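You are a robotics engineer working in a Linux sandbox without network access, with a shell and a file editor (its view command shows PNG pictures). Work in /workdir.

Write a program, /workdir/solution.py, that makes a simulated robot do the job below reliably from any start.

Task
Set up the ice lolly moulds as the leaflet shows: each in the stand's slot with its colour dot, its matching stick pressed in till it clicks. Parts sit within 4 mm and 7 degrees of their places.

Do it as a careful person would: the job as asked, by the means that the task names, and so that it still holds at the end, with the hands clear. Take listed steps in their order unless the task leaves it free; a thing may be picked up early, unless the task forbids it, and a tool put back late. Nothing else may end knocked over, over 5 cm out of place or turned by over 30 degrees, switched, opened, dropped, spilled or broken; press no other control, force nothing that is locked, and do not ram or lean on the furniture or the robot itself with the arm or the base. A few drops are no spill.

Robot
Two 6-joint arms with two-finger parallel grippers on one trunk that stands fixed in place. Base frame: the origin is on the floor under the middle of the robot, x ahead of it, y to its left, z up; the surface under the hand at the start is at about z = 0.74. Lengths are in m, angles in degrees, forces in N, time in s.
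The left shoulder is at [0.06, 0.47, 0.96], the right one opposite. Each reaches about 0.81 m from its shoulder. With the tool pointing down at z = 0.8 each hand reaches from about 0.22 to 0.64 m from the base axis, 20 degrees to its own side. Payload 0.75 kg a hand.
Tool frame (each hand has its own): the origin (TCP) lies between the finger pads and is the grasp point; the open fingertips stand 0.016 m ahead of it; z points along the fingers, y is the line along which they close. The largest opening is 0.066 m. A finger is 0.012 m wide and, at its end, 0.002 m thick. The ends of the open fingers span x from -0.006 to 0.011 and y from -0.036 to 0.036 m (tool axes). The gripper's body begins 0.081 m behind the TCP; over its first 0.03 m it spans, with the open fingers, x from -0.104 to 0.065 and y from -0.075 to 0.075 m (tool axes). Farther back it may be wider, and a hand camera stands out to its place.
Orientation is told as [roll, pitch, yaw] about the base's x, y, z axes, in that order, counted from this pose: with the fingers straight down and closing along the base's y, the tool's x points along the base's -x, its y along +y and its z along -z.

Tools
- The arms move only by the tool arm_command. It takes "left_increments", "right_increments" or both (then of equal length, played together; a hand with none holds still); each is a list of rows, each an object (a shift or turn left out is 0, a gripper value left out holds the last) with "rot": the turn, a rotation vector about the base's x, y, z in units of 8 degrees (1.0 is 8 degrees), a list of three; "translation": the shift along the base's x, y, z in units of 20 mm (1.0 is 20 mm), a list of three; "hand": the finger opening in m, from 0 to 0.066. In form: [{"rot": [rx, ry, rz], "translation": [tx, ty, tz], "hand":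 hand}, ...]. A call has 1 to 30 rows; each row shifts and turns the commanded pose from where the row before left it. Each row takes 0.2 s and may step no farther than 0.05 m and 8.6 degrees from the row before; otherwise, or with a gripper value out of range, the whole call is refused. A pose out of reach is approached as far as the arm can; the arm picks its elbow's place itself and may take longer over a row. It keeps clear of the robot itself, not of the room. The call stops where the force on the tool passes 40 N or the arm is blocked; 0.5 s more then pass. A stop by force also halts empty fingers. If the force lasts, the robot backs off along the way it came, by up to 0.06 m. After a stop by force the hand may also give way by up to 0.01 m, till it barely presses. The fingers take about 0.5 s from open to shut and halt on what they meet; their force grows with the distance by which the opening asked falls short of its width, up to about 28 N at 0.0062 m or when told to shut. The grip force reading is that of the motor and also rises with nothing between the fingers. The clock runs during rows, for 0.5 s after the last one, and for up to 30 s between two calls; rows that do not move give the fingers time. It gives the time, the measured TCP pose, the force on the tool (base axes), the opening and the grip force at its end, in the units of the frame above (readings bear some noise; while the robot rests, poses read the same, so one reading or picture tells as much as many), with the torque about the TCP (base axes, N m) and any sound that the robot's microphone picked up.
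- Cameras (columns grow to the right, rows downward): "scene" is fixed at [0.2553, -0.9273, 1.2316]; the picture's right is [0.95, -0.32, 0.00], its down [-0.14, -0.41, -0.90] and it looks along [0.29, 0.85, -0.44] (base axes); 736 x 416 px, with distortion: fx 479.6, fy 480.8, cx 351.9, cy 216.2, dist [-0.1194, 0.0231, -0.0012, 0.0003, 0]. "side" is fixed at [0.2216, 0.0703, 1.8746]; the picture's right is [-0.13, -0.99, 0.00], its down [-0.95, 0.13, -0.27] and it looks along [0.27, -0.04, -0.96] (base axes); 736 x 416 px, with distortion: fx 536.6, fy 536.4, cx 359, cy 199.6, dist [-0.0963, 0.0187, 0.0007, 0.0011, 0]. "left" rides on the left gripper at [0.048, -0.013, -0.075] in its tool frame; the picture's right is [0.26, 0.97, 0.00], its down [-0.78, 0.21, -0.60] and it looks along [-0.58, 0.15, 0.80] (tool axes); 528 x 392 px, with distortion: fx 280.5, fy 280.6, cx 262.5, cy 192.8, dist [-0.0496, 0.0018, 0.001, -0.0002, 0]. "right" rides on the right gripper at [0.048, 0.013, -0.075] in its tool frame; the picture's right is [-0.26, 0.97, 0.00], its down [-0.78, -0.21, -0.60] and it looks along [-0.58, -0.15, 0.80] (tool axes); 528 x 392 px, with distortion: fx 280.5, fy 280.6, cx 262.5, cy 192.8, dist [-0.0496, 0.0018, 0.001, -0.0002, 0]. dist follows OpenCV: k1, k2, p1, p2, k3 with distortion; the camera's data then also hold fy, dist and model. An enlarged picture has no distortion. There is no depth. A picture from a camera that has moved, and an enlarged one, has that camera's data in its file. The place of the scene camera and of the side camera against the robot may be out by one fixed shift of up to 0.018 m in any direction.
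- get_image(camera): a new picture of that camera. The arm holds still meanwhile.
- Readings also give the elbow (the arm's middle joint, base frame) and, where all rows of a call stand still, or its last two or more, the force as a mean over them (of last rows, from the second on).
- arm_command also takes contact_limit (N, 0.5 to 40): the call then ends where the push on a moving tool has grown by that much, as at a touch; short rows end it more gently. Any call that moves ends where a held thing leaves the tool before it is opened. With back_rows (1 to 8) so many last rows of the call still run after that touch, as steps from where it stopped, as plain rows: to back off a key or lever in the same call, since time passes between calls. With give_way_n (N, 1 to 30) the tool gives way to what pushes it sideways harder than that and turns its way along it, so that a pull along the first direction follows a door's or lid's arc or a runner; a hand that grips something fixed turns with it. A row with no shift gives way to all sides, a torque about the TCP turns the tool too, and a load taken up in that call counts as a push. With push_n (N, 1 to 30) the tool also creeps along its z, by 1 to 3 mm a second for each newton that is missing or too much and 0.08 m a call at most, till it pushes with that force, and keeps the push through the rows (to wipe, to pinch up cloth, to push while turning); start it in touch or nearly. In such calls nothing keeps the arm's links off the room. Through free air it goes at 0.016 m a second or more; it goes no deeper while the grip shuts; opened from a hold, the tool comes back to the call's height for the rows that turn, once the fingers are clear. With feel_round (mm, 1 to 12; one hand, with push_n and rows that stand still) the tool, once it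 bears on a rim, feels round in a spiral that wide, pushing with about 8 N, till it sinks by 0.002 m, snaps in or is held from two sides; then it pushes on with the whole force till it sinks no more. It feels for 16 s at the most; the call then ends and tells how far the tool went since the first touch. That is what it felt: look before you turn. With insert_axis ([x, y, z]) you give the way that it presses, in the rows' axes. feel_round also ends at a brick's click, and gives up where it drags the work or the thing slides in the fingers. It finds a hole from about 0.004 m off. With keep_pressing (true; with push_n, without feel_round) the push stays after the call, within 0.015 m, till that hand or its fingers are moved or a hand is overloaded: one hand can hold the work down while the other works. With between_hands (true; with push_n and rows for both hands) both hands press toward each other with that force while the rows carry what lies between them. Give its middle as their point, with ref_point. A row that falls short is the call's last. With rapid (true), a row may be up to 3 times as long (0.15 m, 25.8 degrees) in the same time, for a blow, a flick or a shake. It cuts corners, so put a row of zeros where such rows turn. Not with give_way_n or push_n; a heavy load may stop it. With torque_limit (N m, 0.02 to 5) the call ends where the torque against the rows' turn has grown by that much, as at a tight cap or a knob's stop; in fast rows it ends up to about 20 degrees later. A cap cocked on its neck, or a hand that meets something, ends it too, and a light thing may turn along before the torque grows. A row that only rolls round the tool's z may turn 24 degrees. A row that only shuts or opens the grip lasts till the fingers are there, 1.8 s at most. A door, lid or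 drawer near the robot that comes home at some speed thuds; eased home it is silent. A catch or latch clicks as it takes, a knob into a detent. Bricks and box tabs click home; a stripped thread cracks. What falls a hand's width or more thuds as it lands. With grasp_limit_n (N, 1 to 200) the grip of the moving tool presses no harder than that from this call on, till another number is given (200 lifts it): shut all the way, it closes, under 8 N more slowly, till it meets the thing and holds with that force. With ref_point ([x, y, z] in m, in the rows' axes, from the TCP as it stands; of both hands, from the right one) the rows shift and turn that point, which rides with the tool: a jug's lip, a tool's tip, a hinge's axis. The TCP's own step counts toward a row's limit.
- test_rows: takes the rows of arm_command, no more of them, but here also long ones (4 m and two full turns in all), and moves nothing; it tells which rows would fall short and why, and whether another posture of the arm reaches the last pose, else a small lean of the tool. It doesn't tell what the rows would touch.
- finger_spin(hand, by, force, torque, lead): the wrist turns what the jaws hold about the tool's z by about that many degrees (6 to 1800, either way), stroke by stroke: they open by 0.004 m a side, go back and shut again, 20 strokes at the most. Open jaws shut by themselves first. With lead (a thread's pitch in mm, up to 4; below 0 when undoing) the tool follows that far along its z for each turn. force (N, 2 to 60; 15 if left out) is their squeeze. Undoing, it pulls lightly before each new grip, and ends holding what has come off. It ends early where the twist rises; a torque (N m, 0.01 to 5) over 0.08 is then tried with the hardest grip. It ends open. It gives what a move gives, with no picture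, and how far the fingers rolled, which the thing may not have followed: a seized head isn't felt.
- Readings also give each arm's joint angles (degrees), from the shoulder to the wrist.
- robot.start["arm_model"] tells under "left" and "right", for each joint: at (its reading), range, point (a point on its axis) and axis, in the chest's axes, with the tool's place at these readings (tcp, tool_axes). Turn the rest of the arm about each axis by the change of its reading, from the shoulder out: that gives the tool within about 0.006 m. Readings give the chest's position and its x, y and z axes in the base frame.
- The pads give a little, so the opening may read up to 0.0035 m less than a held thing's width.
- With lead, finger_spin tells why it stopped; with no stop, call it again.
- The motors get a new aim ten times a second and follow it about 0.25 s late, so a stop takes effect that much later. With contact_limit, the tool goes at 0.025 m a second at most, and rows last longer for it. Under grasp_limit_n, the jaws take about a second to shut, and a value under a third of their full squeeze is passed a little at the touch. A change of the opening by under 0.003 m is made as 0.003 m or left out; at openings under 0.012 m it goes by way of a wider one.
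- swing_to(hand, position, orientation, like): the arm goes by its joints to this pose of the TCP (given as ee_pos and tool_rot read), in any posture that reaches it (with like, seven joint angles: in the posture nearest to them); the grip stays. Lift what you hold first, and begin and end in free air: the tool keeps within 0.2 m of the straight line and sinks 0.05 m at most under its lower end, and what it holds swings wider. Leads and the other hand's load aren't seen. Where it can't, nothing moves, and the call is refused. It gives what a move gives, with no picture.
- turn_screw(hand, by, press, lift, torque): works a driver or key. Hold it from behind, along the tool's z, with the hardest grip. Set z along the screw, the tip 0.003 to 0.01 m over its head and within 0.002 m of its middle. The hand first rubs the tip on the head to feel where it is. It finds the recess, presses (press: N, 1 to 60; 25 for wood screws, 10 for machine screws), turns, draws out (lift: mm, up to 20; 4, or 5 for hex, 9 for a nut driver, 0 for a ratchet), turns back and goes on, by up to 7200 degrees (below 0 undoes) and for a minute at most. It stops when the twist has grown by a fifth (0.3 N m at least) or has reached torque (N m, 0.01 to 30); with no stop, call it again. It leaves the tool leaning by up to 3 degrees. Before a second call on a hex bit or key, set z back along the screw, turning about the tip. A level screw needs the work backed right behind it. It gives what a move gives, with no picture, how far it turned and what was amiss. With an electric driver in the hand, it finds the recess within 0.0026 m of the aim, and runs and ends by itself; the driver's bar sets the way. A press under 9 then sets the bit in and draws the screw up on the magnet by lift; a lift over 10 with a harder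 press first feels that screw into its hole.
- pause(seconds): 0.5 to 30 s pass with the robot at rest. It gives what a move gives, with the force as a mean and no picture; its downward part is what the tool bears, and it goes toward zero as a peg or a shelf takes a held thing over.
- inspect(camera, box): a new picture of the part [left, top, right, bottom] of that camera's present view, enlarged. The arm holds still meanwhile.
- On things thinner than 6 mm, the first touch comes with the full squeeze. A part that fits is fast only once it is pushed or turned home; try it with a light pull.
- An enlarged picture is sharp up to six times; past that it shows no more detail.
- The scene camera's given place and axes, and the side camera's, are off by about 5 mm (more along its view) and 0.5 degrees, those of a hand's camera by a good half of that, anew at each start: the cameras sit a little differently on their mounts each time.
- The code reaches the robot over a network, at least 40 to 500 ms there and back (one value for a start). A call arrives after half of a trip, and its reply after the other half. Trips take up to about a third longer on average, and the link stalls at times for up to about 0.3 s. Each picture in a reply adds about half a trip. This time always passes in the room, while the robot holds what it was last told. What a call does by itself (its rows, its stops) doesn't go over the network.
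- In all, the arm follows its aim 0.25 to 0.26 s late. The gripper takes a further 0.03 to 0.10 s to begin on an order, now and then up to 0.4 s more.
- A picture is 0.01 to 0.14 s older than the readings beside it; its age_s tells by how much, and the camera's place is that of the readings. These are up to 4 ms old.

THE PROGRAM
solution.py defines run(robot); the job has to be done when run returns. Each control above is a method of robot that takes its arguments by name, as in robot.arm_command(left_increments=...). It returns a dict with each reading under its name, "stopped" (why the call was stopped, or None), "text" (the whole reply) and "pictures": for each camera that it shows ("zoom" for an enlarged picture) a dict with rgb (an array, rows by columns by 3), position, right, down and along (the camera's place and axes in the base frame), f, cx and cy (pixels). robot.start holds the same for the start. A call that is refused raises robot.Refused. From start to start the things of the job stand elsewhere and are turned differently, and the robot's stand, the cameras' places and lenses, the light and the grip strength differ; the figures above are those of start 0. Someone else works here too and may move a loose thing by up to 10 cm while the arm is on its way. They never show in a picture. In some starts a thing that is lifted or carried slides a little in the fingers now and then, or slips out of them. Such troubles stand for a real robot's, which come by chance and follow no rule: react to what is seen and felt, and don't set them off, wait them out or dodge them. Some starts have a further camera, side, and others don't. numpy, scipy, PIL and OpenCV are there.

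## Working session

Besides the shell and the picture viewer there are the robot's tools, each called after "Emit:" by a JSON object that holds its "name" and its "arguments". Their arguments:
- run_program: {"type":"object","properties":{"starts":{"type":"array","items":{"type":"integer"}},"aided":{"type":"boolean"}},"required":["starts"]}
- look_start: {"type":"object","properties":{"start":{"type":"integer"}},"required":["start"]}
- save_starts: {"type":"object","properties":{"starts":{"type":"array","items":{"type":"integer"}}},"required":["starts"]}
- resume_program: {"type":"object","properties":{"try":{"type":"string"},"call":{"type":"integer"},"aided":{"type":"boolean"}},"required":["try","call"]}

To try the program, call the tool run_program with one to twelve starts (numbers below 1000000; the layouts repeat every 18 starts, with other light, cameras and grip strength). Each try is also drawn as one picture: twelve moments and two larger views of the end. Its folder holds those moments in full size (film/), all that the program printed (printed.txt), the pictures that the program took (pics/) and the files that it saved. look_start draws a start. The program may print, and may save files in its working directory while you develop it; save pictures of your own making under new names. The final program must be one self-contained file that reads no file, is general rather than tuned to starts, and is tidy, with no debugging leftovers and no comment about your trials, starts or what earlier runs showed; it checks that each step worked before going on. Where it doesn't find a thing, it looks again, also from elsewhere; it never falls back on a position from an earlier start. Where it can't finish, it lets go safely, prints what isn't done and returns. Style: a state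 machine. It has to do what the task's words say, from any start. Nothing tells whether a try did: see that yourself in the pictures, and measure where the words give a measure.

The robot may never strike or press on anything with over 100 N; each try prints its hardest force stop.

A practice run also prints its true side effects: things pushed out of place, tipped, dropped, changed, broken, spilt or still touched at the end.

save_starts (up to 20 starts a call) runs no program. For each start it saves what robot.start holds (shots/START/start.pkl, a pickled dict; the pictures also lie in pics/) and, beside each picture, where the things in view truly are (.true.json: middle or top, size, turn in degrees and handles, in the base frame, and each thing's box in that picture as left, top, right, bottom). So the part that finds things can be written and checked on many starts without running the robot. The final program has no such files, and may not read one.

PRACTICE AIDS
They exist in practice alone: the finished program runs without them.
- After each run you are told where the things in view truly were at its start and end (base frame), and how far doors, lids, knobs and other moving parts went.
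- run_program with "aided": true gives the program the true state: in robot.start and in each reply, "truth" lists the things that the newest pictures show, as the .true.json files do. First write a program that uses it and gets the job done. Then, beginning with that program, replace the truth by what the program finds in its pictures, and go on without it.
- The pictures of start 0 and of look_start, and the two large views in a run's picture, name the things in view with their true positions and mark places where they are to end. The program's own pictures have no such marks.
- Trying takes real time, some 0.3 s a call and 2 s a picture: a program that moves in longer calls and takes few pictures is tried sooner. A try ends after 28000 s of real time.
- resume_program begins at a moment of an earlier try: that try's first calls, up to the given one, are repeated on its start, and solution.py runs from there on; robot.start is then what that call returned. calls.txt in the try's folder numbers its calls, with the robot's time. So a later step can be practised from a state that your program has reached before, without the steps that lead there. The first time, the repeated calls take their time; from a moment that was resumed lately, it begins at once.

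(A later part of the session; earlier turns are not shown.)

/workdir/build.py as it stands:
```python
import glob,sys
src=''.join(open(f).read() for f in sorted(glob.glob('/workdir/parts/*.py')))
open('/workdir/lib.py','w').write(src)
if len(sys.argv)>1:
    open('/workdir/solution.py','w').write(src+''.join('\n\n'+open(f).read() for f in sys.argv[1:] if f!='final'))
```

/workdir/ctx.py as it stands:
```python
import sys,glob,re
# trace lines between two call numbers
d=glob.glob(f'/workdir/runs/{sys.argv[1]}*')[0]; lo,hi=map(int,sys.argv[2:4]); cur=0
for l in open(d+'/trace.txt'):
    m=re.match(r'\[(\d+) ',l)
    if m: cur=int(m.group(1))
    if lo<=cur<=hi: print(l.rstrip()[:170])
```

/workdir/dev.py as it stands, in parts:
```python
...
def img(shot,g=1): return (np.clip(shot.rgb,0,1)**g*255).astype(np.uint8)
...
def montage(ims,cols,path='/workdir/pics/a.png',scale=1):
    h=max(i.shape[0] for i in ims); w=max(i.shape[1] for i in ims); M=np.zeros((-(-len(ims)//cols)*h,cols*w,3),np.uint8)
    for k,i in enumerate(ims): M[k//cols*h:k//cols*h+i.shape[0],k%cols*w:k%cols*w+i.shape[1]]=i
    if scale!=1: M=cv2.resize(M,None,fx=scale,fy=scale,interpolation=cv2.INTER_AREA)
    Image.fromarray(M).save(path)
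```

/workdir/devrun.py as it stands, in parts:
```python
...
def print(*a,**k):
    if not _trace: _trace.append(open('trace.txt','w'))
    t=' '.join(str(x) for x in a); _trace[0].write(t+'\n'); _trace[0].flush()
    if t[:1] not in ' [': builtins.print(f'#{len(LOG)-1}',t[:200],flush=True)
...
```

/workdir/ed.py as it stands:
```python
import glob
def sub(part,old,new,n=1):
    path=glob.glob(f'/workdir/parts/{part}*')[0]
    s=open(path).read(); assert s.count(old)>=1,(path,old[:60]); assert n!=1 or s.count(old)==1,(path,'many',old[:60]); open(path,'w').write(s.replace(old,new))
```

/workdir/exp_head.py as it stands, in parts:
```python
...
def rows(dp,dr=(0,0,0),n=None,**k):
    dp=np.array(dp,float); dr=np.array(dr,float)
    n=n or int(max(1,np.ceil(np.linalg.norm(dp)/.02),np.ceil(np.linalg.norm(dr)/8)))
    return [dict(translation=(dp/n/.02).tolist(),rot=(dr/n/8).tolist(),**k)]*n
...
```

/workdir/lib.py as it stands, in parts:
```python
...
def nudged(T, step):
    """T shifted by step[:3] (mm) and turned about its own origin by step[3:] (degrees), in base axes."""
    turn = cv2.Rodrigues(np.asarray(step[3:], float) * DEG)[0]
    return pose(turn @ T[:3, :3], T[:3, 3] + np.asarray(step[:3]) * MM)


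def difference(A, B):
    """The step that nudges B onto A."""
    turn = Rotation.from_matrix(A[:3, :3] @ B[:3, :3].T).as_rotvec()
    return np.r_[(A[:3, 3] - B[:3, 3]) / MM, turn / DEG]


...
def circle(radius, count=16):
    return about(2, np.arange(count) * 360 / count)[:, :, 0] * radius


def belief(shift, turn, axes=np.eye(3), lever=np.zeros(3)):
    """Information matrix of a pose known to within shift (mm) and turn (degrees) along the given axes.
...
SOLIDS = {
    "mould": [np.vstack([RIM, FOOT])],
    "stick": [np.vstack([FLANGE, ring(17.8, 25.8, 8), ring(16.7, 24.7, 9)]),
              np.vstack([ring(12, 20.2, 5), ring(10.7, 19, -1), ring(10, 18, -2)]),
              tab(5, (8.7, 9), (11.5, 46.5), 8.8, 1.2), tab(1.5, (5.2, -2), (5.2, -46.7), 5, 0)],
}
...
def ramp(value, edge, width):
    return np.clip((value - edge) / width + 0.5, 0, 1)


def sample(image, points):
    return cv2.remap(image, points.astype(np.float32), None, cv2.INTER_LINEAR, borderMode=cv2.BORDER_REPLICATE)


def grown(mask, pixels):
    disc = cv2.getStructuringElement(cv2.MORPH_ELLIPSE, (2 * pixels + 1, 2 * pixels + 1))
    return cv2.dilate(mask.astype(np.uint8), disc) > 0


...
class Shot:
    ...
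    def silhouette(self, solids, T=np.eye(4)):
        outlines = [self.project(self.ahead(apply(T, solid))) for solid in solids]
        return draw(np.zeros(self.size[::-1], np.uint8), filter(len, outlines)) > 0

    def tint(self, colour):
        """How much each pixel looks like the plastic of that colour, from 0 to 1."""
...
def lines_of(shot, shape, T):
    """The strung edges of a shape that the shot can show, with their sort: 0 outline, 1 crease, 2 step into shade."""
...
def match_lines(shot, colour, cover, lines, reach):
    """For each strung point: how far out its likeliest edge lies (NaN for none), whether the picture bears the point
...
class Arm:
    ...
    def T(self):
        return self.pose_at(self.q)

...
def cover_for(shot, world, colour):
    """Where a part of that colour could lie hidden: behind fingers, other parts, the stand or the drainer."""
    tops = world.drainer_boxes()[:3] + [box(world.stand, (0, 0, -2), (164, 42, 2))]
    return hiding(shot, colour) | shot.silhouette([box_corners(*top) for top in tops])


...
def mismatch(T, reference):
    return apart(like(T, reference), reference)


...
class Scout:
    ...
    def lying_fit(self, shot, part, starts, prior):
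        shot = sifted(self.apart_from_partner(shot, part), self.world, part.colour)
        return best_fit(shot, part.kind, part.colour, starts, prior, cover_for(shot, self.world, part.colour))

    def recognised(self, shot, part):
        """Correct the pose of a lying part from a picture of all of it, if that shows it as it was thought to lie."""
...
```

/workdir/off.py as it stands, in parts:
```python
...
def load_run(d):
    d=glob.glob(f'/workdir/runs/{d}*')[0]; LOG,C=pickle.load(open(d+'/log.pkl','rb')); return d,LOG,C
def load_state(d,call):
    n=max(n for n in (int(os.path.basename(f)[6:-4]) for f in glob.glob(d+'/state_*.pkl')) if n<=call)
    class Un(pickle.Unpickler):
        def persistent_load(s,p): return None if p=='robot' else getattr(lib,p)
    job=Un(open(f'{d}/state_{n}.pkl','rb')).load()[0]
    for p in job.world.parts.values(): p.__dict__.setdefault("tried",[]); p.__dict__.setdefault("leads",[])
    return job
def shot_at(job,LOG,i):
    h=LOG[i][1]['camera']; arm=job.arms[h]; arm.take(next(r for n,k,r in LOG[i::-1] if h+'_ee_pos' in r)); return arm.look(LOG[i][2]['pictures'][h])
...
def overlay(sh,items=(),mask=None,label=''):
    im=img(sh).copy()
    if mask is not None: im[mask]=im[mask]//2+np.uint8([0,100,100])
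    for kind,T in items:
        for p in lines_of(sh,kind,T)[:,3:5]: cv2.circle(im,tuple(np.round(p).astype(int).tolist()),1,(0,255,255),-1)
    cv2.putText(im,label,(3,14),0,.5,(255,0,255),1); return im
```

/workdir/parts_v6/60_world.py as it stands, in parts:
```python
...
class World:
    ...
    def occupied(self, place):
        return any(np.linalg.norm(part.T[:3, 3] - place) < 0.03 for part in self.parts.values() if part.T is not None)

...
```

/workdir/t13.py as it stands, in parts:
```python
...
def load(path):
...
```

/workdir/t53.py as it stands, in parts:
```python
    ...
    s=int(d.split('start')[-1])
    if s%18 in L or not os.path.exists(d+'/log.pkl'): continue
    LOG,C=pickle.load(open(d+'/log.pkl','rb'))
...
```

Emit:
{"name": "run_program", "arguments": {"starts": [123448,228], "aided": true}}

```text
start 123448: the program ran to its end; ended at 2193 s after 1148 calls; force stops 0; side effects: none; picture: runs/043_start123448/film.png
truly, at the start (base frame, m): lolly stand middle [0.495, -0.05, 0.762], turned -90.0 degrees; red lolly mould middle [0.689, 0.254, 0.754], turned -27.0 degrees; orange lolly mould middle [0.593, 0.41, 0.777], turned 156.0 degrees; yellow lolly mould middle [0.555, 0.176, 0.785], turned -144.0 degrees; green lolly mould middle [0.545, 0.416, 0.762], turned -20.0 degrees; blue lolly mould middle [0.368, 0.158, 0.754], turned -159.0 degrees; purple lolly mould middle [0.372, 0.327, 0.754], turned -39.0 degrees; red lolly stick middle [0.399, -0.175, 0.76], turned -61.0 degrees; orange lolly stick middle [0.614, -0.128, 0.76], turned -9.0 degrees; yellow lolly stick middle [0.402, -0.273, 0.76], turned 127.0 degrees; green lolly stick middle [0.465, -0.503, 0.76], turned 155.0 degrees; blue lolly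 stick middle [0.618, -0.395, 0.768], turned -165.0 degrees; purple lolly stick middle [0.674, -0.339, 0.759], turned -165.0 degrees; grey drainer middle [0.545, -0.35, 0.771], turned -90.0 degrees; square white board middle [0.529, 0.247, 0.744], turned -91.0 degrees; lolly leaflet middle [0.784, -0.031, 0.873], turned -86.0 degrees
truly, at the end (base frame, m): lolly stand middle [0.494, -0.05, 0.762], turned -90.0 degrees; red lolly mould middle [0.495, 0.028, 0.784], turned 91.0 degrees; orange lolly mould middle [0.493, -0.18, 0.784], turned 90.0 degrees; yellow lolly mould middle [0.493, -0.075, 0.784], turned -90.0 degrees; green lolly mould middle [0.496, 0.079, 0.784], turned -90.0 degrees; blue lolly mould middle [0.494, -0.024, 0.784], turned 89.0 degrees; purple lolly mould middle [0.493, -0.128, 0.784], turned -90.0 degrees; red lolly stick middle [0.495, 0.028, 0.817], turned -89.0 degrees; orange lolly stick middle [0.36, 0.0, 0.76], turned 60.0 degrees; yellow lolly stick middle [0.36, -0.142, 0.76], turned -92.0 degrees; green lolly stick middle [0.496, 0.079, 0.817], turned 91.0 degrees; blue lolly stick middle [0.494, -0.024, 0.817], turned -92.0 degrees; purple lolly stick middle [0.493, -0.128, 0.817], turned 90.0 degrees; grey drainer middle [0.545, -0.35, 0.771], turned -90.0 degrees; white cake box right side middle [0.368, 0.599, 0.741], turned to -0.0 degrees (shut 90.0, open 0.0); white cake box right front ear middle [0.261, 0.599, 0.741], turned to -0.0 degrees (shut 90.0, open 0.0)
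truly, parts that move: white cake box right lid wing turns from 90 (shut) to 0 (open) degrees: 0 at the start, 0 to 0 on the way, 0 at the end; white cake box right back ear turns from 90 (shut) to 0 (open) degrees: 0 at the start, 0 to 0 on the way, 0 at the end; white cake box right side turns from 90 (shut) to 0 (open) degrees: -0 at the start, -0 to -0 on the way, -0 at the end; white cake box right front ear turns from 90 (shut) to 0 (open) degrees: -0 at the start, -0 to -0 on the way, -0 at the end; white cake box lid turns from 90 (shut) to 0 (open) degrees: 0 at the start, 0 to 0 on the way, 0 at the end
#95 blue stick, search: it is not to be seen
#573 yellow stick, approach: it does not lie as expected
#620 yellow stick, search: it is not to be seen
#746 orange stick, approach: it does not lie as expected
#790 orange stick, approach: it does not lie as expected
#843 orange stick, approach: it does not lie as expected
#919 yellow stick, approach: it does not lie as expected
#959 yellow stick, approach: it does not lie as expected
#999 orange stick, approach: it does not lie as expected
#1043 orange stick, approach: it does not lie as expected
#1087 yellow stick, approach: it does not lie as expected
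#1088 orange stick, choose: there is no way to take it
#1132 orange stick, choose: there is no way to take it
#1148 Not done: yellow stick, orange stick
#1148 END 1927s gm 2/0 rm 1/0 bm 0/0 ym 1/0 pm 1/0 om 1/0 gs 2/0 rs 1/0 bs 0/0 ys 160/109 ps 1/0 os 231/109

start 228: the program ran to its end; ended at 1482 s after 835 calls; force stops 0; side effects: none; picture: runs/043_start228/film.png
truly, at the start (base frame, m): lolly stand middle [0.551, 0.01, 0.762], turned -90.0 degrees; red lolly mould middle [0.626, 0.394, 0.785], turned 108.0 degrees; orange lolly mould middle [0.429, 0.328, 0.754], turned -6.0 degrees; yellow lolly mould middle [0.533, 0.335, 0.785], turned -87.0 degrees; green lolly mould middle [0.524, 0.273, 0.785], turned -24.0 degrees; blue lolly mould middle [0.751, 0.326, 0.754], turned 170.0 degrees; purple lolly mould middle [0.593, 0.217, 0.785], turned -7.0 degrees; red lolly stick middle [0.457, -0.384, 0.76], turned -175.0 degrees; orange lolly stick middle [0.453, -0.071, 0.76], turned -34.0 degrees; yellow lolly stick middle [0.447, -0.195, 0.76], turned 50.0 degrees; green lolly stick middle [0.704, -0.128, 0.76], turned -170.0 degrees; blue lolly stick middle [0.692, -0.345, 0.768], turned -159.0 degrees; purple lolly stick middle [0.454, -0.285, 0.76], turned 137.0 degrees; white cake box front wall middle [0.313, 0.76, 0.741], turned to -0.0 degrees (shut 90.0, open 0.0); white cake box wall top middle [0.285, 0.76, 0.741], turned to -0.0 degrees (shut 90.0, open 0.0); white cake box inner wall middle [0.258, 0.76, 0.741], turned to -0.0 degrees (shut 90.0, open 0.0)
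truly, at the end (base frame, m): lolly stand middle [0.552, 0.01, 0.762], turned -90.0 degrees; red lolly mould middle [0.552, 0.088, 0.784], turned 90.0 degrees; orange lolly mould middle [0.552, -0.119, 0.784], turned -90.0 degrees; yellow lolly mould middle [0.553, -0.016, 0.784], turned -90.0 degrees; green lolly mould middle [0.552, 0.14, 0.784], turned -90.0 degrees; blue lolly mould middle [0.551, 0.036, 0.784], turned 91.0 degrees; purple lolly mould middle [0.552, -0.067, 0.784], turned -89.0 degrees; red lolly stick middle [0.552, 0.088, 0.817], turned 90.0 degrees; orange lolly stick middle [0.552, -0.119, 0.817], turned 90.0 degrees; yellow lolly stick middle [0.553, -0.016, 0.817], turned 90.0 degrees; green lolly stick middle [0.552, 0.14, 0.817], turned -88.0 degrees; blue lolly stick middle [0.551, 0.036, 0.817], turned -88.0 degrees; purple lolly stick middle [0.552, -0.067, 0.817], turned -89.0 degrees; white cake box right front ear middle [0.311, 0.649, 0.741], turned to -0.0 degrees (shut 90.0, open 0.0); square white board middle [0.576, 0.32, 0.744], turned -96.0 degrees; folded orange t-shirt middle [0.555, -0.575, 0.771], turned -89.0 degrees
truly, parts that move: white cake box front wall turns from 90 (shut) to 0 (open) degrees: -0 at the start, -0 to -0 on the way, -0 at the end; white cake box wall top turns from 90 (shut) to 0 (open) degrees: -0 at the start, -0 to -0 on the way, -0 at the end; white cake box inner wall turns from 90 (shut) to 0 (open) degrees: -0 at the start, -0 to -0 on the way, -0 at the end; white cake box right front ear turns from 90 (shut) to 0 (open) degrees: -0 at the start, -0 to -0 on the way, -0 at the end; white cake box right side turns from 90 (shut) to 0 (open) degrees: -0 at the start, -0 to -0 on the way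, -0 at the end; white cake box right back ear turns from 90 (shut) to 0 (open) degrees: 0 at the start, 0 to 0 on the way, 0 at the end; white cake box right lid wing turns from 90 (shut) to 0 (open) degrees: 0 at the start, 0 to 0 on the way, 0 at the end
#283 orange mould, approach: it does not lie as expected
#324 orange mould, approach: it does not lie as expected
#416 green stick, grasp: something is in the way
#435 green stick, grasp: a pose was out of reach
#438 green stick, recover: a pose was out of reach
#631 yellow stick, approach: it does not lie as expected
#835 All six moulds and sticks are in place.
#835 END 1367s gm 0/0 rm 0/0 bm 1/0 ym 1/0 pm 1/0 om 1/0 gs 0/0 rs 0/0 bs 1/0 ys 1/0 ps 1/0 os 1/0
```

```bash
cd /workdir && ls runs/*/log.pkl | sed 's#runs/##;s#/log.pkl##' | tr '\n' ' '; cat dev.py | head -30; python - <<'EOF'
import glob,cv2,numpy as np
res=[]
for d in sorted(glob.glob('runs/0[34]*')):
    F=sorted(glob.glob(d+'/pics/*_left.png')+glob.glob(d+'/pics/*_right.png'))[::12]
    if len(F)<10: continue
    c=[(cv2.imread(f)[...,2]>250).mean() for f in F]
    res.append((np.percentile(c,90),d[5:]))
print([(round(a,2),b) for a,b in sorted(res)[::-1][:16]],len(res))
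EOF
```

```text
011_start18 011_start19 012_start20 012_start21 012_start22 012_start23 012_start24 012_start25 013_start26 013_start27 013_start28 013_start29 013_start30 013_start31 013_start32 013_start33 013_start34 013_start35 021b_start0 026_start4 026_start5 026_start6 026_start7 027_start10 027_start11 027_start4 027_start7 027_start8 027_start9 028_start11 028_start12 028_start13 028_start14 028_start15 028_start16 028_start17 029_start12 029_start17 029_start36 029_start37 029_start38 029_start39 029_start40 029_start41 030_start44 030_start45 030_start46 030_start47 030_start50 030_start51 030_start53 031_start42 031_start43 031_start48 031_start49 031_start52 031_start54 031_start55 031_start56 032_start57 032_start58 032_start59 032_start60 032_start61 032_start62 032_start63 032_start64 034_start59 035_start65 035_start66 035_start67 035_start69 035_start75 035_start76 035_start77 035_start95 037_start208 037_start209 037_start210 037_start211 037_start212 037_start213 037_start214 037_start215 038_start210 039_start216 039_start217 039_start218 039_start219 039_start220 039_start221 039_start222 039_start223 043_start123448 043_start228 import sys,pickle,json,time,glob
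sys.path.insert(0,'/workdir')
from lib import *
from PIL import Image
np.set_printoptions(suppress=True,precision=1,linewidth=220)
STARTS=list(range(36))+[1000,5001]
def start(s): return pickle.load(open(f'/workdir/shots/{s}/start.pkl','rb'))
def img(shot,g=1): return (np.clip(shot.rgb,0,1)**g*255).astype(np.uint8)
def dots(im,uv,c=(255,0,255),k=1):
    for q in uv*k+(k-1)/2:
        if 0<=q[0]<im.shape[1]-1 and 0<=q[1]<im.shape[0]-1: im[int(round(q[1])),int(round(q[0]))]=c
    return im
def montage(ims,cols,path='/workdir/pics/a.png',scale=1):
    h=max(i.shape[0] for i in ims); w=max(i.shape[1] for i in ims); M=np.zeros((-(-len(ims)//cols)*h,cols*w,3),np.uint8)
    for k,i in enumerate(ims): M[k//cols*h:k//cols*h+i.shape[0],k%cols*w:k%cols*w+i.shape[1]]=i
    if scale!=1: M=cv2.resize(M,None,fx=scale,fy=scale,interpolation=cv2.INTER_AREA)
    Image.fromarray(M).save(path)
[(np.float64(0.44), '039_start220'), (np.float64(0.3), '042_start123448'), (np.float64(0.29), '043_start123448'), (np.float64(0.24), '042_start4011'), (np.float64(0.17), '032_start57'), (np.float64(0.15), '041_start232'), (np.float64(0.14), '036_start200'), (np.float64(0.1), '040_start225'), (np.float64(0.09), '041_start238'), (np.float64(0.08), '035_start95'), (np.float64(0.07), '037_start210'), (np.float64(0.07), '032_start60'), (np.float64(0.06), '035_start65'), (np.float64(0.06), '041_start237'), (np.float64(0.05), '036_start202'), (np.float64(0.05), '042_start90003')] 65
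```

```bash
cd /workdir && grep -h -E "(recognised|still_there|seen_in_hand|seen_in_slot|stand_seen) .* NO" runs/043_start*/trace.txt | cut -c1-110; echo; grep -E "study" runs/043_start123448/trace.txt | cut -c1-130; echo; python ctx.py 043_start228 395 445 | cut -c1-190
```

```text
     stand_seen #193 NO s0.00 n16 L0 fits1  
     stand_seen #217 NO s0.00 n32 L0 fits1  
     recognised #573 NO s0.63 n271 L335 fits1  []
     recognised #746 NO s0.41 n209 L319 fits1  []
     recognised #790 NO s0.40 n220 L317 fits1  []
     recognised #843 NO s0.36 n204 L305 fits1  []
     recognised #919 NO s0.36 n132 L272 fits1  []
     recognised #959 NO s0.47 n162 L271 fits1  []
     recognised #999 NO s0.40 n199 L314 fits1  []
     recognised #1043 NO s0.40 n239 L325 fits1  []
     recognised #1087 NO s0.45 n154 L271 fits1  []
     recognised #283 NO s0.74 n188 L364 fits1  []
     recognised #324 NO s0.06 n34 L328 fits1  []
     stand_seen #374 NO s0.00 n24 L0 fits1  
     stand_seen #395 NO s0.00 n74 L0 fits1  
     stand_seen #593 NO s0.00 n18 L0 fits1  
     recognised #631 NO s0.63 n270 L345 fits1  []
     stand_seen #733 NO s0.00 n64 L0 fits1  
     stand_seen #761 NO s0.00 n107 L0 fits1  

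     study blue stick [ 627. -395.  770.] False None true [618, -395, 768] 109 -165 # 80
     study blue stick [372. 163. 765.] False None true [618, -395, 768] 109 -165 # 87
     study blue stick [ 554. -348.  762.] False None true [618, -395, 768] 109 -165 # 95
     study blue stick [ 628. -396.  766.] True [628, -395, 770] 110 15 true [618, -395, 768] 109 -165 # 132
     study yellow stick [ 410. -272.  765.] False None true [402, -273, 760] 109 127 # 614
     study yellow stick [ 554. -348.  762.] False None true [402, -273, 760] 109 127 # 620
     study yellow stick [ 410. -272.  765.] True [411, -272, 760] 109 -50 true [402, -273, 760] 109 127 # 658
     study orange stick [370.   0. 765.] True [369, 1, 760] 109 -119 true [360, 0, 760] 109 60 # 787
     study orange stick [369.   1. 765.] False None true [360, 0, 760] 109 60 # 831
     study orange stick [506. -73. 765.] True [369, 2, 759] 109 -122 true [360, 0, 760] 109 60 # 840
     study orange stick [369.   2. 765.] False None true [360, 0, 760] 109 60 # 884
     study orange stick [507. -73. 765.] False None true [360, 0, 760] 109 60 # 891
     study orange stick [ 554. -348.  762.] True [371, 0, 758] 108 -113 true [360, 0, 760] 109 60 # 899
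     study yellow stick [ 370. -141.  757.] True [369, -141, 760] 109 86 true [360, -142, 760] 109 -92 # 956
     study yellow stick [ 369. -141.  760.] True [369, -141, 760] 109 86 true [360, -142, 760] 109 -92 # 996
     study orange stick [371.   0. 765.] True [369, 1, 760] 109 -119 true [360, 0, 760] 109 60 # 1040
     study orange stick [369.   1. 765.] True [485, -586, 771] 83 89 true [360, 0, 760] 109 60 # 1085
     study orange stick [ 485. -586.  765.] False None true [360, 0, 760] 109 60 # 1124
     study orange stick [373.   2. 765.] True [486, -578, 769] 89 94 true [360, 0, 760] 109 60 # 1132

[409 672s] choose after orange mould [561, -113, 784] 2 -89 true [554, -119, 784] 0 -90
[409 676s] approach green stick right handle c32.5 g4.6 w25 l71 wl40 gap-5 [712, -119, 761] 109 9 true [704, -128, 760] 109 -170
     recognised #411 ok s0.95 n144 L239 fits2 [-0.3  0.2  0.4  0.  -0.1  0.4] [-0.81]
[412 684s] grasp green stick right handle c32.7 g4.6 w25 l71 wl40 gap-5 [712, -119, 761] 109 10 true [704, -128, 760] 109 -170
     still_there #413 ok s0.96 n160 L213 fits1 [ 0.5  0.7 -0.4  0.3 -0.2 -0.1]
        missed 415 ease_to [ 3.6  1.1 13.5  0.1 -1.2  0.2]
green stick, grasp: something is in the way
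[416 688s] recover
[417 689s] choose after green stick [712, -118, 761] 109 10 true [704, -128, 760] 109 -169
[417 692s] approach green stick right handle c37.8 g4.6 w25 l71 wl40 gap-4 [712, -118, 761] 109 10 true [704, -128, 760] 109 -169
     recognised #419 ok s0.96 n135 L233 fits2 [-0.6 -0.6 -0.4  0.1  0.2  0.8] [-0.59]
[420 699s] grasp green stick right flange c39.5 g8.6 w52 l60 wl50 gap-7 [711, -118, 760] 109 11 true [704, -128, 760] 109 -169
     still_there #421 ok s0.94 n162 L159 fits1 [ 0.9 -0.1  0.3 -0.2 -0.3 -0.2]
green stick, grasp: a pose was out of reach
[435 721s] recover right o38.2 l56 F[-10.8, -7.0, 3.0] [716, -115, 764] 105 -8 true [711, -125, 765] 111 176
green stick, recover: a pose was out of reach
[438 725s] recover right o38.0 l56 F[-12.2, -9.1, 3.7] [718, -114, 769] 105 -8 true [713, -125, 770] 111 176
        missed 441 recover [-0.2 -0.  -8.  -0.2  0.3  0.2]
[441 730s] carry right o38.0 l56 F[-8.0, -4.9, -1.1] [730, -115, 821] 104 -9 true [724, -126, 822] 111 175
     seen_in_hand #442 ok s0.02 n59 L193 fits23 [-2.7 -3.   0.5 17.4 -0.7 29.6]
[442 733s] set_down right o38.0 l63 F[-8.0, -4.9, -1.1] [734, -116, 823] 111 -4 true [724, -126, 822] 111 175
     seen_in_hand #445 ok s0.96 n213 L218 fits1 [ 0.5  0.2 -0.2  1.7 -5.5  0.8]
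```

```bash
cd /workdir && cat > g1.py <<'EOF'
from off import *
ims=[]
for run,calls in (('043_start123448',(573,746,843,919,959,1087)),('043_start228',(283,324,631))):
    d,LOG,C=load_run(run)
    for c in calls:
        job=load_state(d,c); case=next(x for x in C if x['call']==c and x['name']=='recognised'); part=job.world.parts[case['kind'],case['colour']]
        sh=shot_at(job,LOG,c); part.T=case['T']
        starts=[nudged(part.T,np.r_[s,0,0,0]) for s in np.vstack([np.zeros(3),circle(8,4)])]
        f=job.scout.lying_fit(sh,part,starts,belief((6,6,3),(4,4,8))); face=sh.silhouette(SOLIDS[part.kind],f.T); rim=grown(face,12)&~grown(face,5)
        print(c,part,f'{f.score:.2f}',difference(f.T,part.T),'tint %.2f'%sh.tint(part.colour)[face].mean(),'max',np.percentile(sh.raw.max(2)[face],(10,50,90)),'in',np.median(sh.raw[face],0),'out',np.median(sh.raw[rim],0),'ws %.2f'%sh.wood_saturation,np.round(sh.arm.gains,2).tolist())
        ims.append(overlay(sh,[(part.kind,f.T)],label=str(c))[:260,120:450])
montage(ims,5)
EOF
python g1.py; grep -n "tried" parts/*.py
```

```text
573 yellow stick 0.63 [ 1.  -0.4  2.7  2.5  0.4  0.2] tint 0.20 max [186.6 255.  255. ] in [255. 254. 187.] out [214. 178. 126.] ws 0.32 [0.97, 1.0, 1.07]
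746 orange stick 0.41 [-1.   1.2 -0.3  0.3 -1.  -0.2] tint 0.14 max [228. 255. 255.] in [255. 241. 169.] out [253. 213. 156.] ws 0.33 [0.97, 1.0, 1.06]
843 orange stick 0.36 [-0.6 -0.2  1.7  1.   0.2 -0.7] tint 0.10 max [242. 255. 255.] in [255. 253. 184.] out [254. 234. 171.] ws 0.33 [0.97, 1.0, 1.06]
919 yellow stick 0.36 [-4.  -1.2 -1.6 -0.1  0.1 -1.9] tint 0.10 max [253. 255. 255.] in [255. 255. 195.] out [255. 251. 184.] ws 0.32 [0.97, 1.0, 1.06]
959 yellow stick 0.47 [-1.1  1.8 -0.3  0.5  0.5  0.3] tint 0.18 max [253. 255. 255.] in [255. 254. 175.] out [255. 228. 167.] ws 0.32 [0.97, 1.0, 1.06]
1087 yellow stick 0.45 [-1.1  2.4 -0.1  0.3  0.1  0.2] tint 0.15 max [253. 255. 255.] in [255. 255. 180.] out [255. 233. 170.] ws 0.32 [0.97, 1.0, 1.06]
283 orange mould 0.74 [-0.6  0.5 -2.2  0.7  0.8  0.4] tint 0.38 max [121. 241. 246.] in [241. 186. 131.] out [218. 197. 170.] ws 0.30 [0.99, 1.0, 1.01]
324 orange mould 0.06 [ 2.8 12.3  2.   1.5  0.6 -0.6] tint 0.00 max [204. 221. 231.] in [221. 207. 186.] out [220. 197. 172.] ws 0.30 [0.99, 1.0, 1.01]
631 yellow stick 0.63 [-0.3  0.5  0.2 -1.7  0.9 -0.2] tint 0.27 max [203. 251. 255.] in [251. 242. 153.] out [212. 179. 139.] ws 0.30 [0.94, 1.0, 1.04]
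parts/60_world.py:130:    tried: list = field(default_factory=list)
parts/70_planner.py:260:                    for tried in part.tried:
parts/70_planner.py:261:                        costs += 6 * (np.linalg.norm((tools - tried)[..., :3, 2:] / [0.3, 0.015], axis=(-2, -1)) < 1)
parts/90_job.py:11:# Sideways steps with which a part is tried again where it lands on the edge.
parts/90_job.py:140:        part.tried.append(reach.T)
```

View /workdir/pics/a.png

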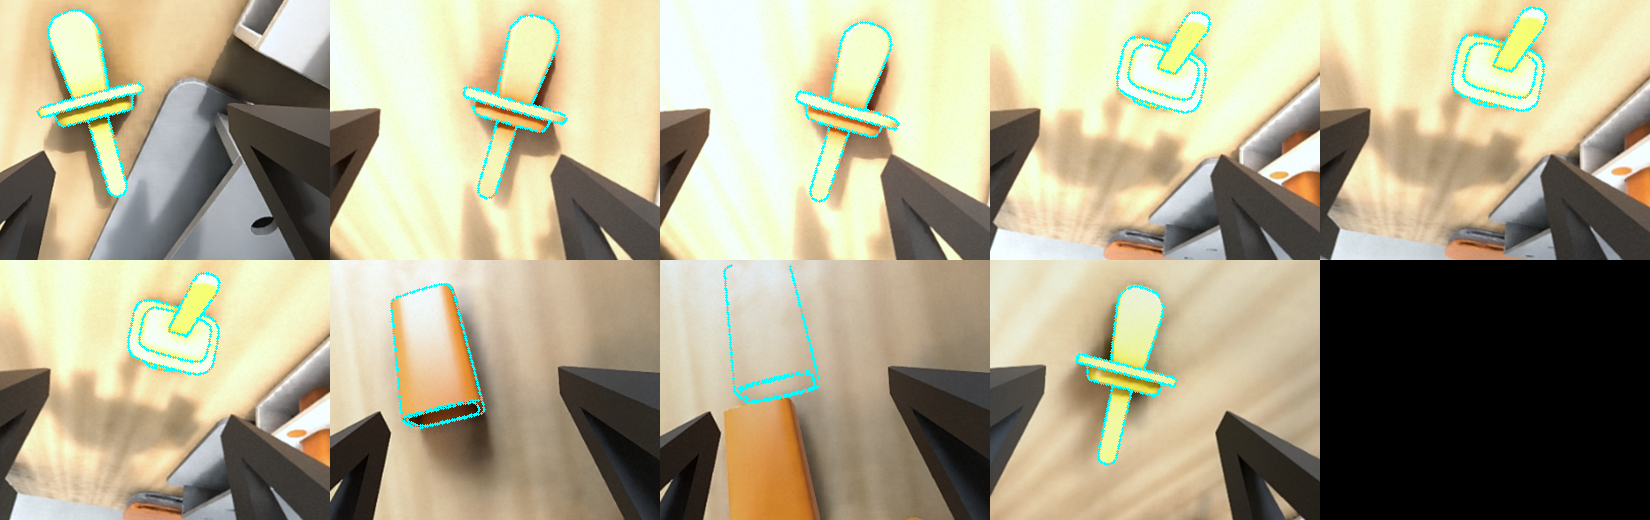

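```bash
cd /workdir && cp lib.py lib_v6.py && python - <<'EOF'
from ed import sub
sub('40','''    """An undistorted picture with the pose of its camera, the solids known to be in the way (screens), and masks
    of what may hide a part (blind) and of what may have its colour without being it (alike)."""''',
'''    """An undistorted picture with the pose of its camera, the solids known to be in the way (screens), and masks
    of what may hide a part (blind), may have its colour without being it (alike) or is too bright to tell (glare)."""''')
sub('40','''        self.develop(gains)

    def develop''','''        self.glare = ramp(self.raw.max(2) / 255, 0.92, 0.08)
        self.develop(gains)

    def develop''')
sub('40','''        fit.score = weight @ verdicts / max(weight.sum(), 10) * min(0.4 + 1.2 * tint[face].mean(), 1)
''','''        coloured = np.maximum(tint[face], 0.5 * shot.glare[face]).mean()
        fit.score = weight @ verdicts / max(weight.sum(), 10) * min(0.4 + 1.2 * coloured, 1)
''')
EOF
python build.py && python g1.py | cut -c1-80; cat > g2.py <<'EOF'
# recognised: old (no glare) against new, at the logged pose and at wrong poses, only where the picture has glare near the part
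from off import *
for d in [d for pat in sys.argv[1:] for d in sorted(glob.glob(f'/workdir/runs/{pat}*'))]:
    LOG,C=pickle.load(open(d+'/log.pkl','rb')); rows=[]
    for case in C:
        if case['name']!='recognised': continue
        c=case['call']
        try: job=load_state(d,c); sh=shot_at(job,LOG,c)
        except Exception as e: continue
        part=job.world.parts[case['kind'],case['colour']]; T0=case['T']
        g=sh.glare[grown(sh.silhouette(SOLIDS[part.kind],T0),30)].mean()
        if not g>0.15: continue
        G=sh.glare; out=[]
        def test(T,glare,colour=None):
            sh.glare=G*glare; part.T=T; part.studied=False; keep=[(p,p.T) for p in job.world.parts.values()]
            ok=job.scout.recognised(sh,part); R=part.T
            for p,t in keep: p.T=t
            return ok,R
        o,_=test(T0,0); n,R=test(T0,1); bad=0
        for step in ((40,0,0,0,0,0),(-40,0,0,0,0,0),(0,40,0,0,0,0),(0,-40,0,0,0,0),(0,0,0,0,0,90),(0,0,0,0,0,180),(15,15,0,0,0,50)):
            ok,W=test(nudged(T0,step),1); bad+=bool(ok and np.greater(mismatch(W,R),(5,12)).any())
        rows.append(f"{c}:{part.colour[0]}{part.kind[0]} g{g:.1f} {int(o)}>{int(n)}"+(f' FALSE{bad}' if bad else ''))
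    print(d.split('/')[-1],'; '.join(rows),flush=True)
EOF
(python g2.py 043_start123448 039_start220 032_start57 > g2a.txt 2>&1 &  python g2.py 043_start228 035_start95 037_start210 032_start60 035_start65 > g2b.txt 2>&1; wait); cat g2a.txt g2b.txt
```

```text
573 yellow stick 0.97 [ 0.8 -0.4  2.   3.2  0.8 -0. ] tint 0.20 max [192. 255. 2
746 orange stick 0.73 [-1.   1.2 -0.3  0.3 -1.  -0.2] tint 0.14 max [228. 255. 2
843 orange stick 0.69 [-0.6 -0.2  1.7  1.   0.2 -0.7] tint 0.10 max [242. 255. 2
919 yellow stick 0.68 [-4.  -1.2 -1.6 -0.1  0.1 -1.9] tint 0.10 max [253. 255. 2
959 yellow stick 0.77 [-1.1  1.8 -0.3  0.5  0.5  0.3] tint 0.18 max [253. 255. 2
1087 yellow stick 0.77 [-1.1  2.4 -0.1  0.3  0.1  0.2] tint 0.15 max [253. 255. 
283 orange mould 0.87 [-0.6  0.5 -2.2  0.7  0.8  0.4] tint 0.38 max [121. 241. 2
324 orange mould 0.06 [ 2.8 12.3  2.   1.5  0.6 -0.6] tint 0.00 max [204. 221. 2
631 yellow stick 0.87 [-0.3  0.5  0.2 -1.7  0.9 -0.2] tint 0.27 max [203. 251. 2
043_start123448 179:rm g0.6 1>1; 233:bm g0.6 1>1; 250:bm g0.3 1>1; 294:ym g0.3 1>1; 324:pm g0.6 1>1; 341:pm g0.6 1>1; 386:om g0.4 1>1; 483:rs g0.2 1>1; 573:ys g0.6 0>1; 682:ps g0.8 1>1; 746:os g0.8 0>0; 790:os g0.8 0>0; 843:os g0.9 0>0; 901:ys g0.6 0>1; 919:ys g1.0 0>0; 959:ys g0.9 0>1; 999:os g0.8 0>0; 1043:os g0.8 0>0; 1087:ys g1.0 0>1
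039_start220 83:gm g0.3 1>1; 111:rm g0.4 1>1; 172:bm g0.4 1>1; 189:bm g0.4 1>1; 219:ym g0.7 1>1; 242:ym g0.4 1>1; 277:pm g0.6 1>1; 294:pm g0.5 1>1; 340:om g0.4 1>1; 358:om g0.3 1>1; 570:bs g0.3 1>1; 674:ps g0.4 1>1; 735:os g0.4 1>1
032_start57 142:ym g0.5 1>1; 209:pm g0.3 1>1; 266:om g0.6 1>1; 283:om g0.4 1>1; 556:os g0.2 1>1
043_start228 239:pm g0.3 1>1; 283:om g0.5 0>1; 363:om g0.3 0>1; 631:ys g0.4 0>1
035_start95 226:ym g0.2 1>1
037_start210 76:rm g0.2 1>1; 185:ym g0.3 1>1; 235:pm g0.2 1>1; 262:om g0.2 1>1; 279:om g0.6 0>1; 320:om g0.6 1>1; 784:os g0.2 1>1
032_start60 641:os g0.2 1>1
035_start65 253:om g0.3 1>1
```

```bash
cd /workdir && cat > g3.py <<'EOF'
from off import *
ims=[]
for run,calls in (('043_start123448',(746,843,919,959)),):
    d,LOG,C=load_run(run)
    for c in calls:
        job=load_state(d,c); case=next(x for x in C if x['call']==c and x['name']=='recognised'); part=job.world.parts[case['kind'],case['colour']]
        sh=shot_at(job,LOG,c); part.T=case['T']
        f=job.scout.lying_fit(sh,part,[part.T],belief((6,6,3),(4,4,8)))
        lines=lines_of(sh,part.kind,f.T); cover=(cover_for(sh,job.world,part.colour)&(sh.tint(part.colour)<.5)).astype(np.float32)
        _,v,h=match_lines(sh,part.colour,cover,lines,2); print(c,f'{f.score:.2f}',[(k,int(((v==k)&~h).sum())) for k in (1,0,-1)],h.sum())
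        x0,y0=(lines[:,3:5].mean(0)-[65,110]).astype(int).clip(0); im=cv2.resize(img(sh)[y0:y0+220,x0:x0+130],None,fx=3,fy=3)
        for p,k,hh in zip(lines[:,3:5],v,h):
            if k<1 or hh: cv2.circle(im,tuple(np.round((p-[x0,y0])*3+1).astype(int).tolist()),2,(0,0,0) if hh else (0,0,255) if k==0 else (255,0,0),-1)
        ims.append(im)
montage(ims,4)
EOF
python g3.py
```

```text
746 0.73 [(1, 222), (0, 27), (-1, 21)] 11
843 0.69 [(1, 200), (0, 29), (-1, 22)] 23
919 0.67 [(1, 145), (0, 106), (-1, 0)] 0
959 0.76 [(1, 177), (0, 77), (-1, 1)] 0
```

View /workdir/pics/a.png

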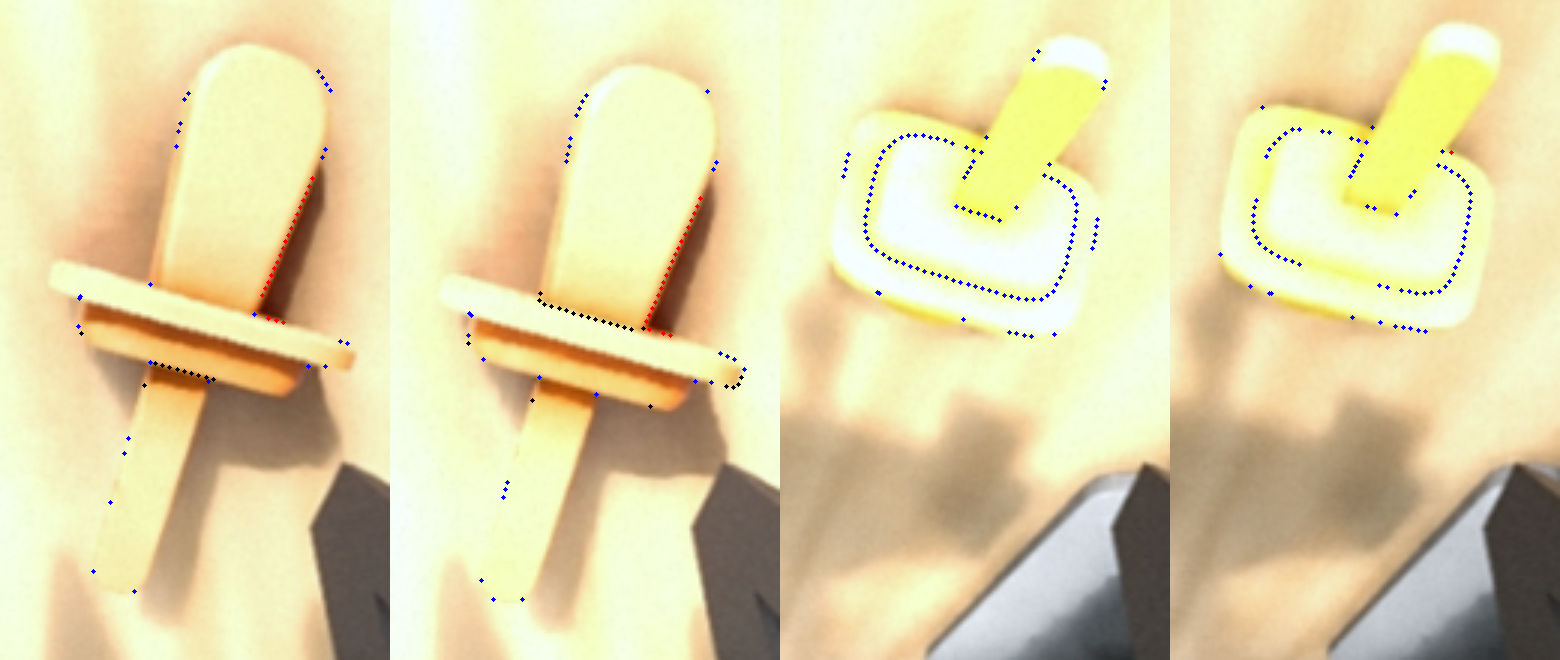

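```bash
cd /workdir && python - <<'EOF'
from ed import sub
sub('40','''    leak = (sort == 0) & (outside[:, -4:].min(1) > 0.5)
''','''    washed_out = sample(shot.glare, pixels - 2.5 * normals)[:, 0] > 0.5
    leak = (sort == 0) & (outside[:, -4:].min(1) > 0.5) & ~washed_out
''')
sub('40','''(inside.max(1) < 0.5), covered.any(1), False])''','''(inside.max(1) < 0.5), covered.any(1) | washed_out & ~found, False])''')
sub('40','''self.glare = ramp(self.raw.max(2) / 255, 0.92, 0.08)''','''self.glare = ramp(self.raw.max(2) / 255, 0.92, 0.08).astype(np.float32)''')
sub('80','''            expected = np.linalg.norm(guess.T[:3, 3] - place) < 0.1 and not self.world.occupied(guess.T[:3, 3])
            if guess.kind == part.kind and (expected or guess.quality > 0.7) and all(
''','''            distance = np.linalg.norm(guess.T[:3, 3] - place)
            expected = distance < 0.1 and not self.world.occupied(guess.T[:3, 3])
            if guess.kind == part.kind and (expected or distance < 0.2 and guess.quality > 0.7) and all(
''')
EOF
python build.py && python lint.py; python g1.py | cut -c1-60; (python g2.py 043_start123448 039_start220 032_start57 > g2a.txt 2>&1 &  python g2.py 043_start228 035_start95 037_start210 032_start60 035_start65 > g2b.txt 2>&1; wait); cat g2a.txt g2b.txt | grep -o -E "^[0-9_a-z]+|[0-9]+:[a-z]+ g[0-9.]+ (0>.|1>0)|[0-9]+:[a-z]+ g[0-9.]+ .>. FALSE." | tr '\n' ';'; echo; grep -h " study " runs/0[234]*/trace.txt | grep True | python -c "
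import sys,re,numpy as np
for l in sys.stdin:
    a=re.findall(r'\[([^\]]*)\]',l); p=np.array(a[0].split(),float); e=np.array(a[1].split(','),float); t=np.array(a[2].split(','),float) if len(a)>2 else e*np.nan
    if np.linalg.norm(p-e)>100: print(int(np.linalg.norm(p-e)),np.linalg.norm(t-e).round(),end='; ')
"; grep -n "def occupied" -A8 parts/60_world.py; ls t*.py | tr '\n' ' '
```

```text
dups []
no docstring: ['__init__', '__init__', '__init__']
573 yellow stick 0.99 [ 0.8 -0.4  2.   3.2  0.8 -0. ] tint 0
746 orange stick 0.91 [-1.   1.2 -0.3  0.3 -1.  -0.2] tint 0
843 orange stick 0.89 [-0.6 -0.2  1.7  1.   0.2 -0.7] tint 0
919 yellow stick 0.86 [-4.  -1.2 -1.6 -0.1  0.1 -1.9] tint 0
959 yellow stick 0.92 [-1.1  1.8 -0.3  0.5  0.5  0.3] tint 0
1087 yellow stick 0.92 [-1.1  2.4 -0.1  0.3  0.1  0.2] tint 
283 orange mould 0.87 [-0.6  0.5 -2.2  0.7  0.8  0.4] tint 0
324 orange mould 0.06 [ 2.8 12.3  2.   1.5  0.6 -0.6] tint 0
631 yellow stick 0.97 [-0.4  0.7 -0.2 -0.7  1.5 -0.1] tint 0
043_start123448;573:ys g0.6 0>1;746:os g0.8 0>1;790:os g0.8 0>1;843:os g0.9 0>1;901:ys g0.6 0>1;919:ys g1.0 0>1;959:ys g0.9 0>1;999:os g0.8 0>1;1043:os g0.8 0>1;1087:ys g1.0 0>1;039_start220;032_start57;043_start228;283:om g0.5 0>1;363:om g0.3 0>1;631:ys g0.4 0>1;035_start95;037_start210;279:om g0.6 0>1;032_start60;035_start65;
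213 726.0; 733 196.0; 229 5.0; 135 4.0; 156 9.0; 393 11.0; 598 599.0; 590 592.0; 169:    def occupied(self, place):
170-        return any(np.linalg.norm(part.T[:3, 3] - place) < 0.03 for part in self.parts.values() if part.T is not None)
171-
172-    def move_stand(self, T):
173-        for part in self.parts.values():
174-            if part.seated:
175-                part.T = T @ inverse(self.stand) @ part.T
176-        self.stand = T
177-
t1.py t10.py t11.py t12.py t13.py t14.py t15.py t16.py t17.py t18.py t19.py t2.py t20.py t21.py t22.py t23.py t24.py t25.py t26.py t27.py t28.py t29.py t3.py t30.py t31.py t32.py t33.py t34.py t35.py t36.py t37.py t38.py t39.py t4.py t40.py t41.py t42.py t43.py t44.py t45.py t46.py t47.py t48.py t49.py t5.py t50.py t51.py t52.py t53.py t54.py t6.py t7.py t8.py t9.py tile.py 
```

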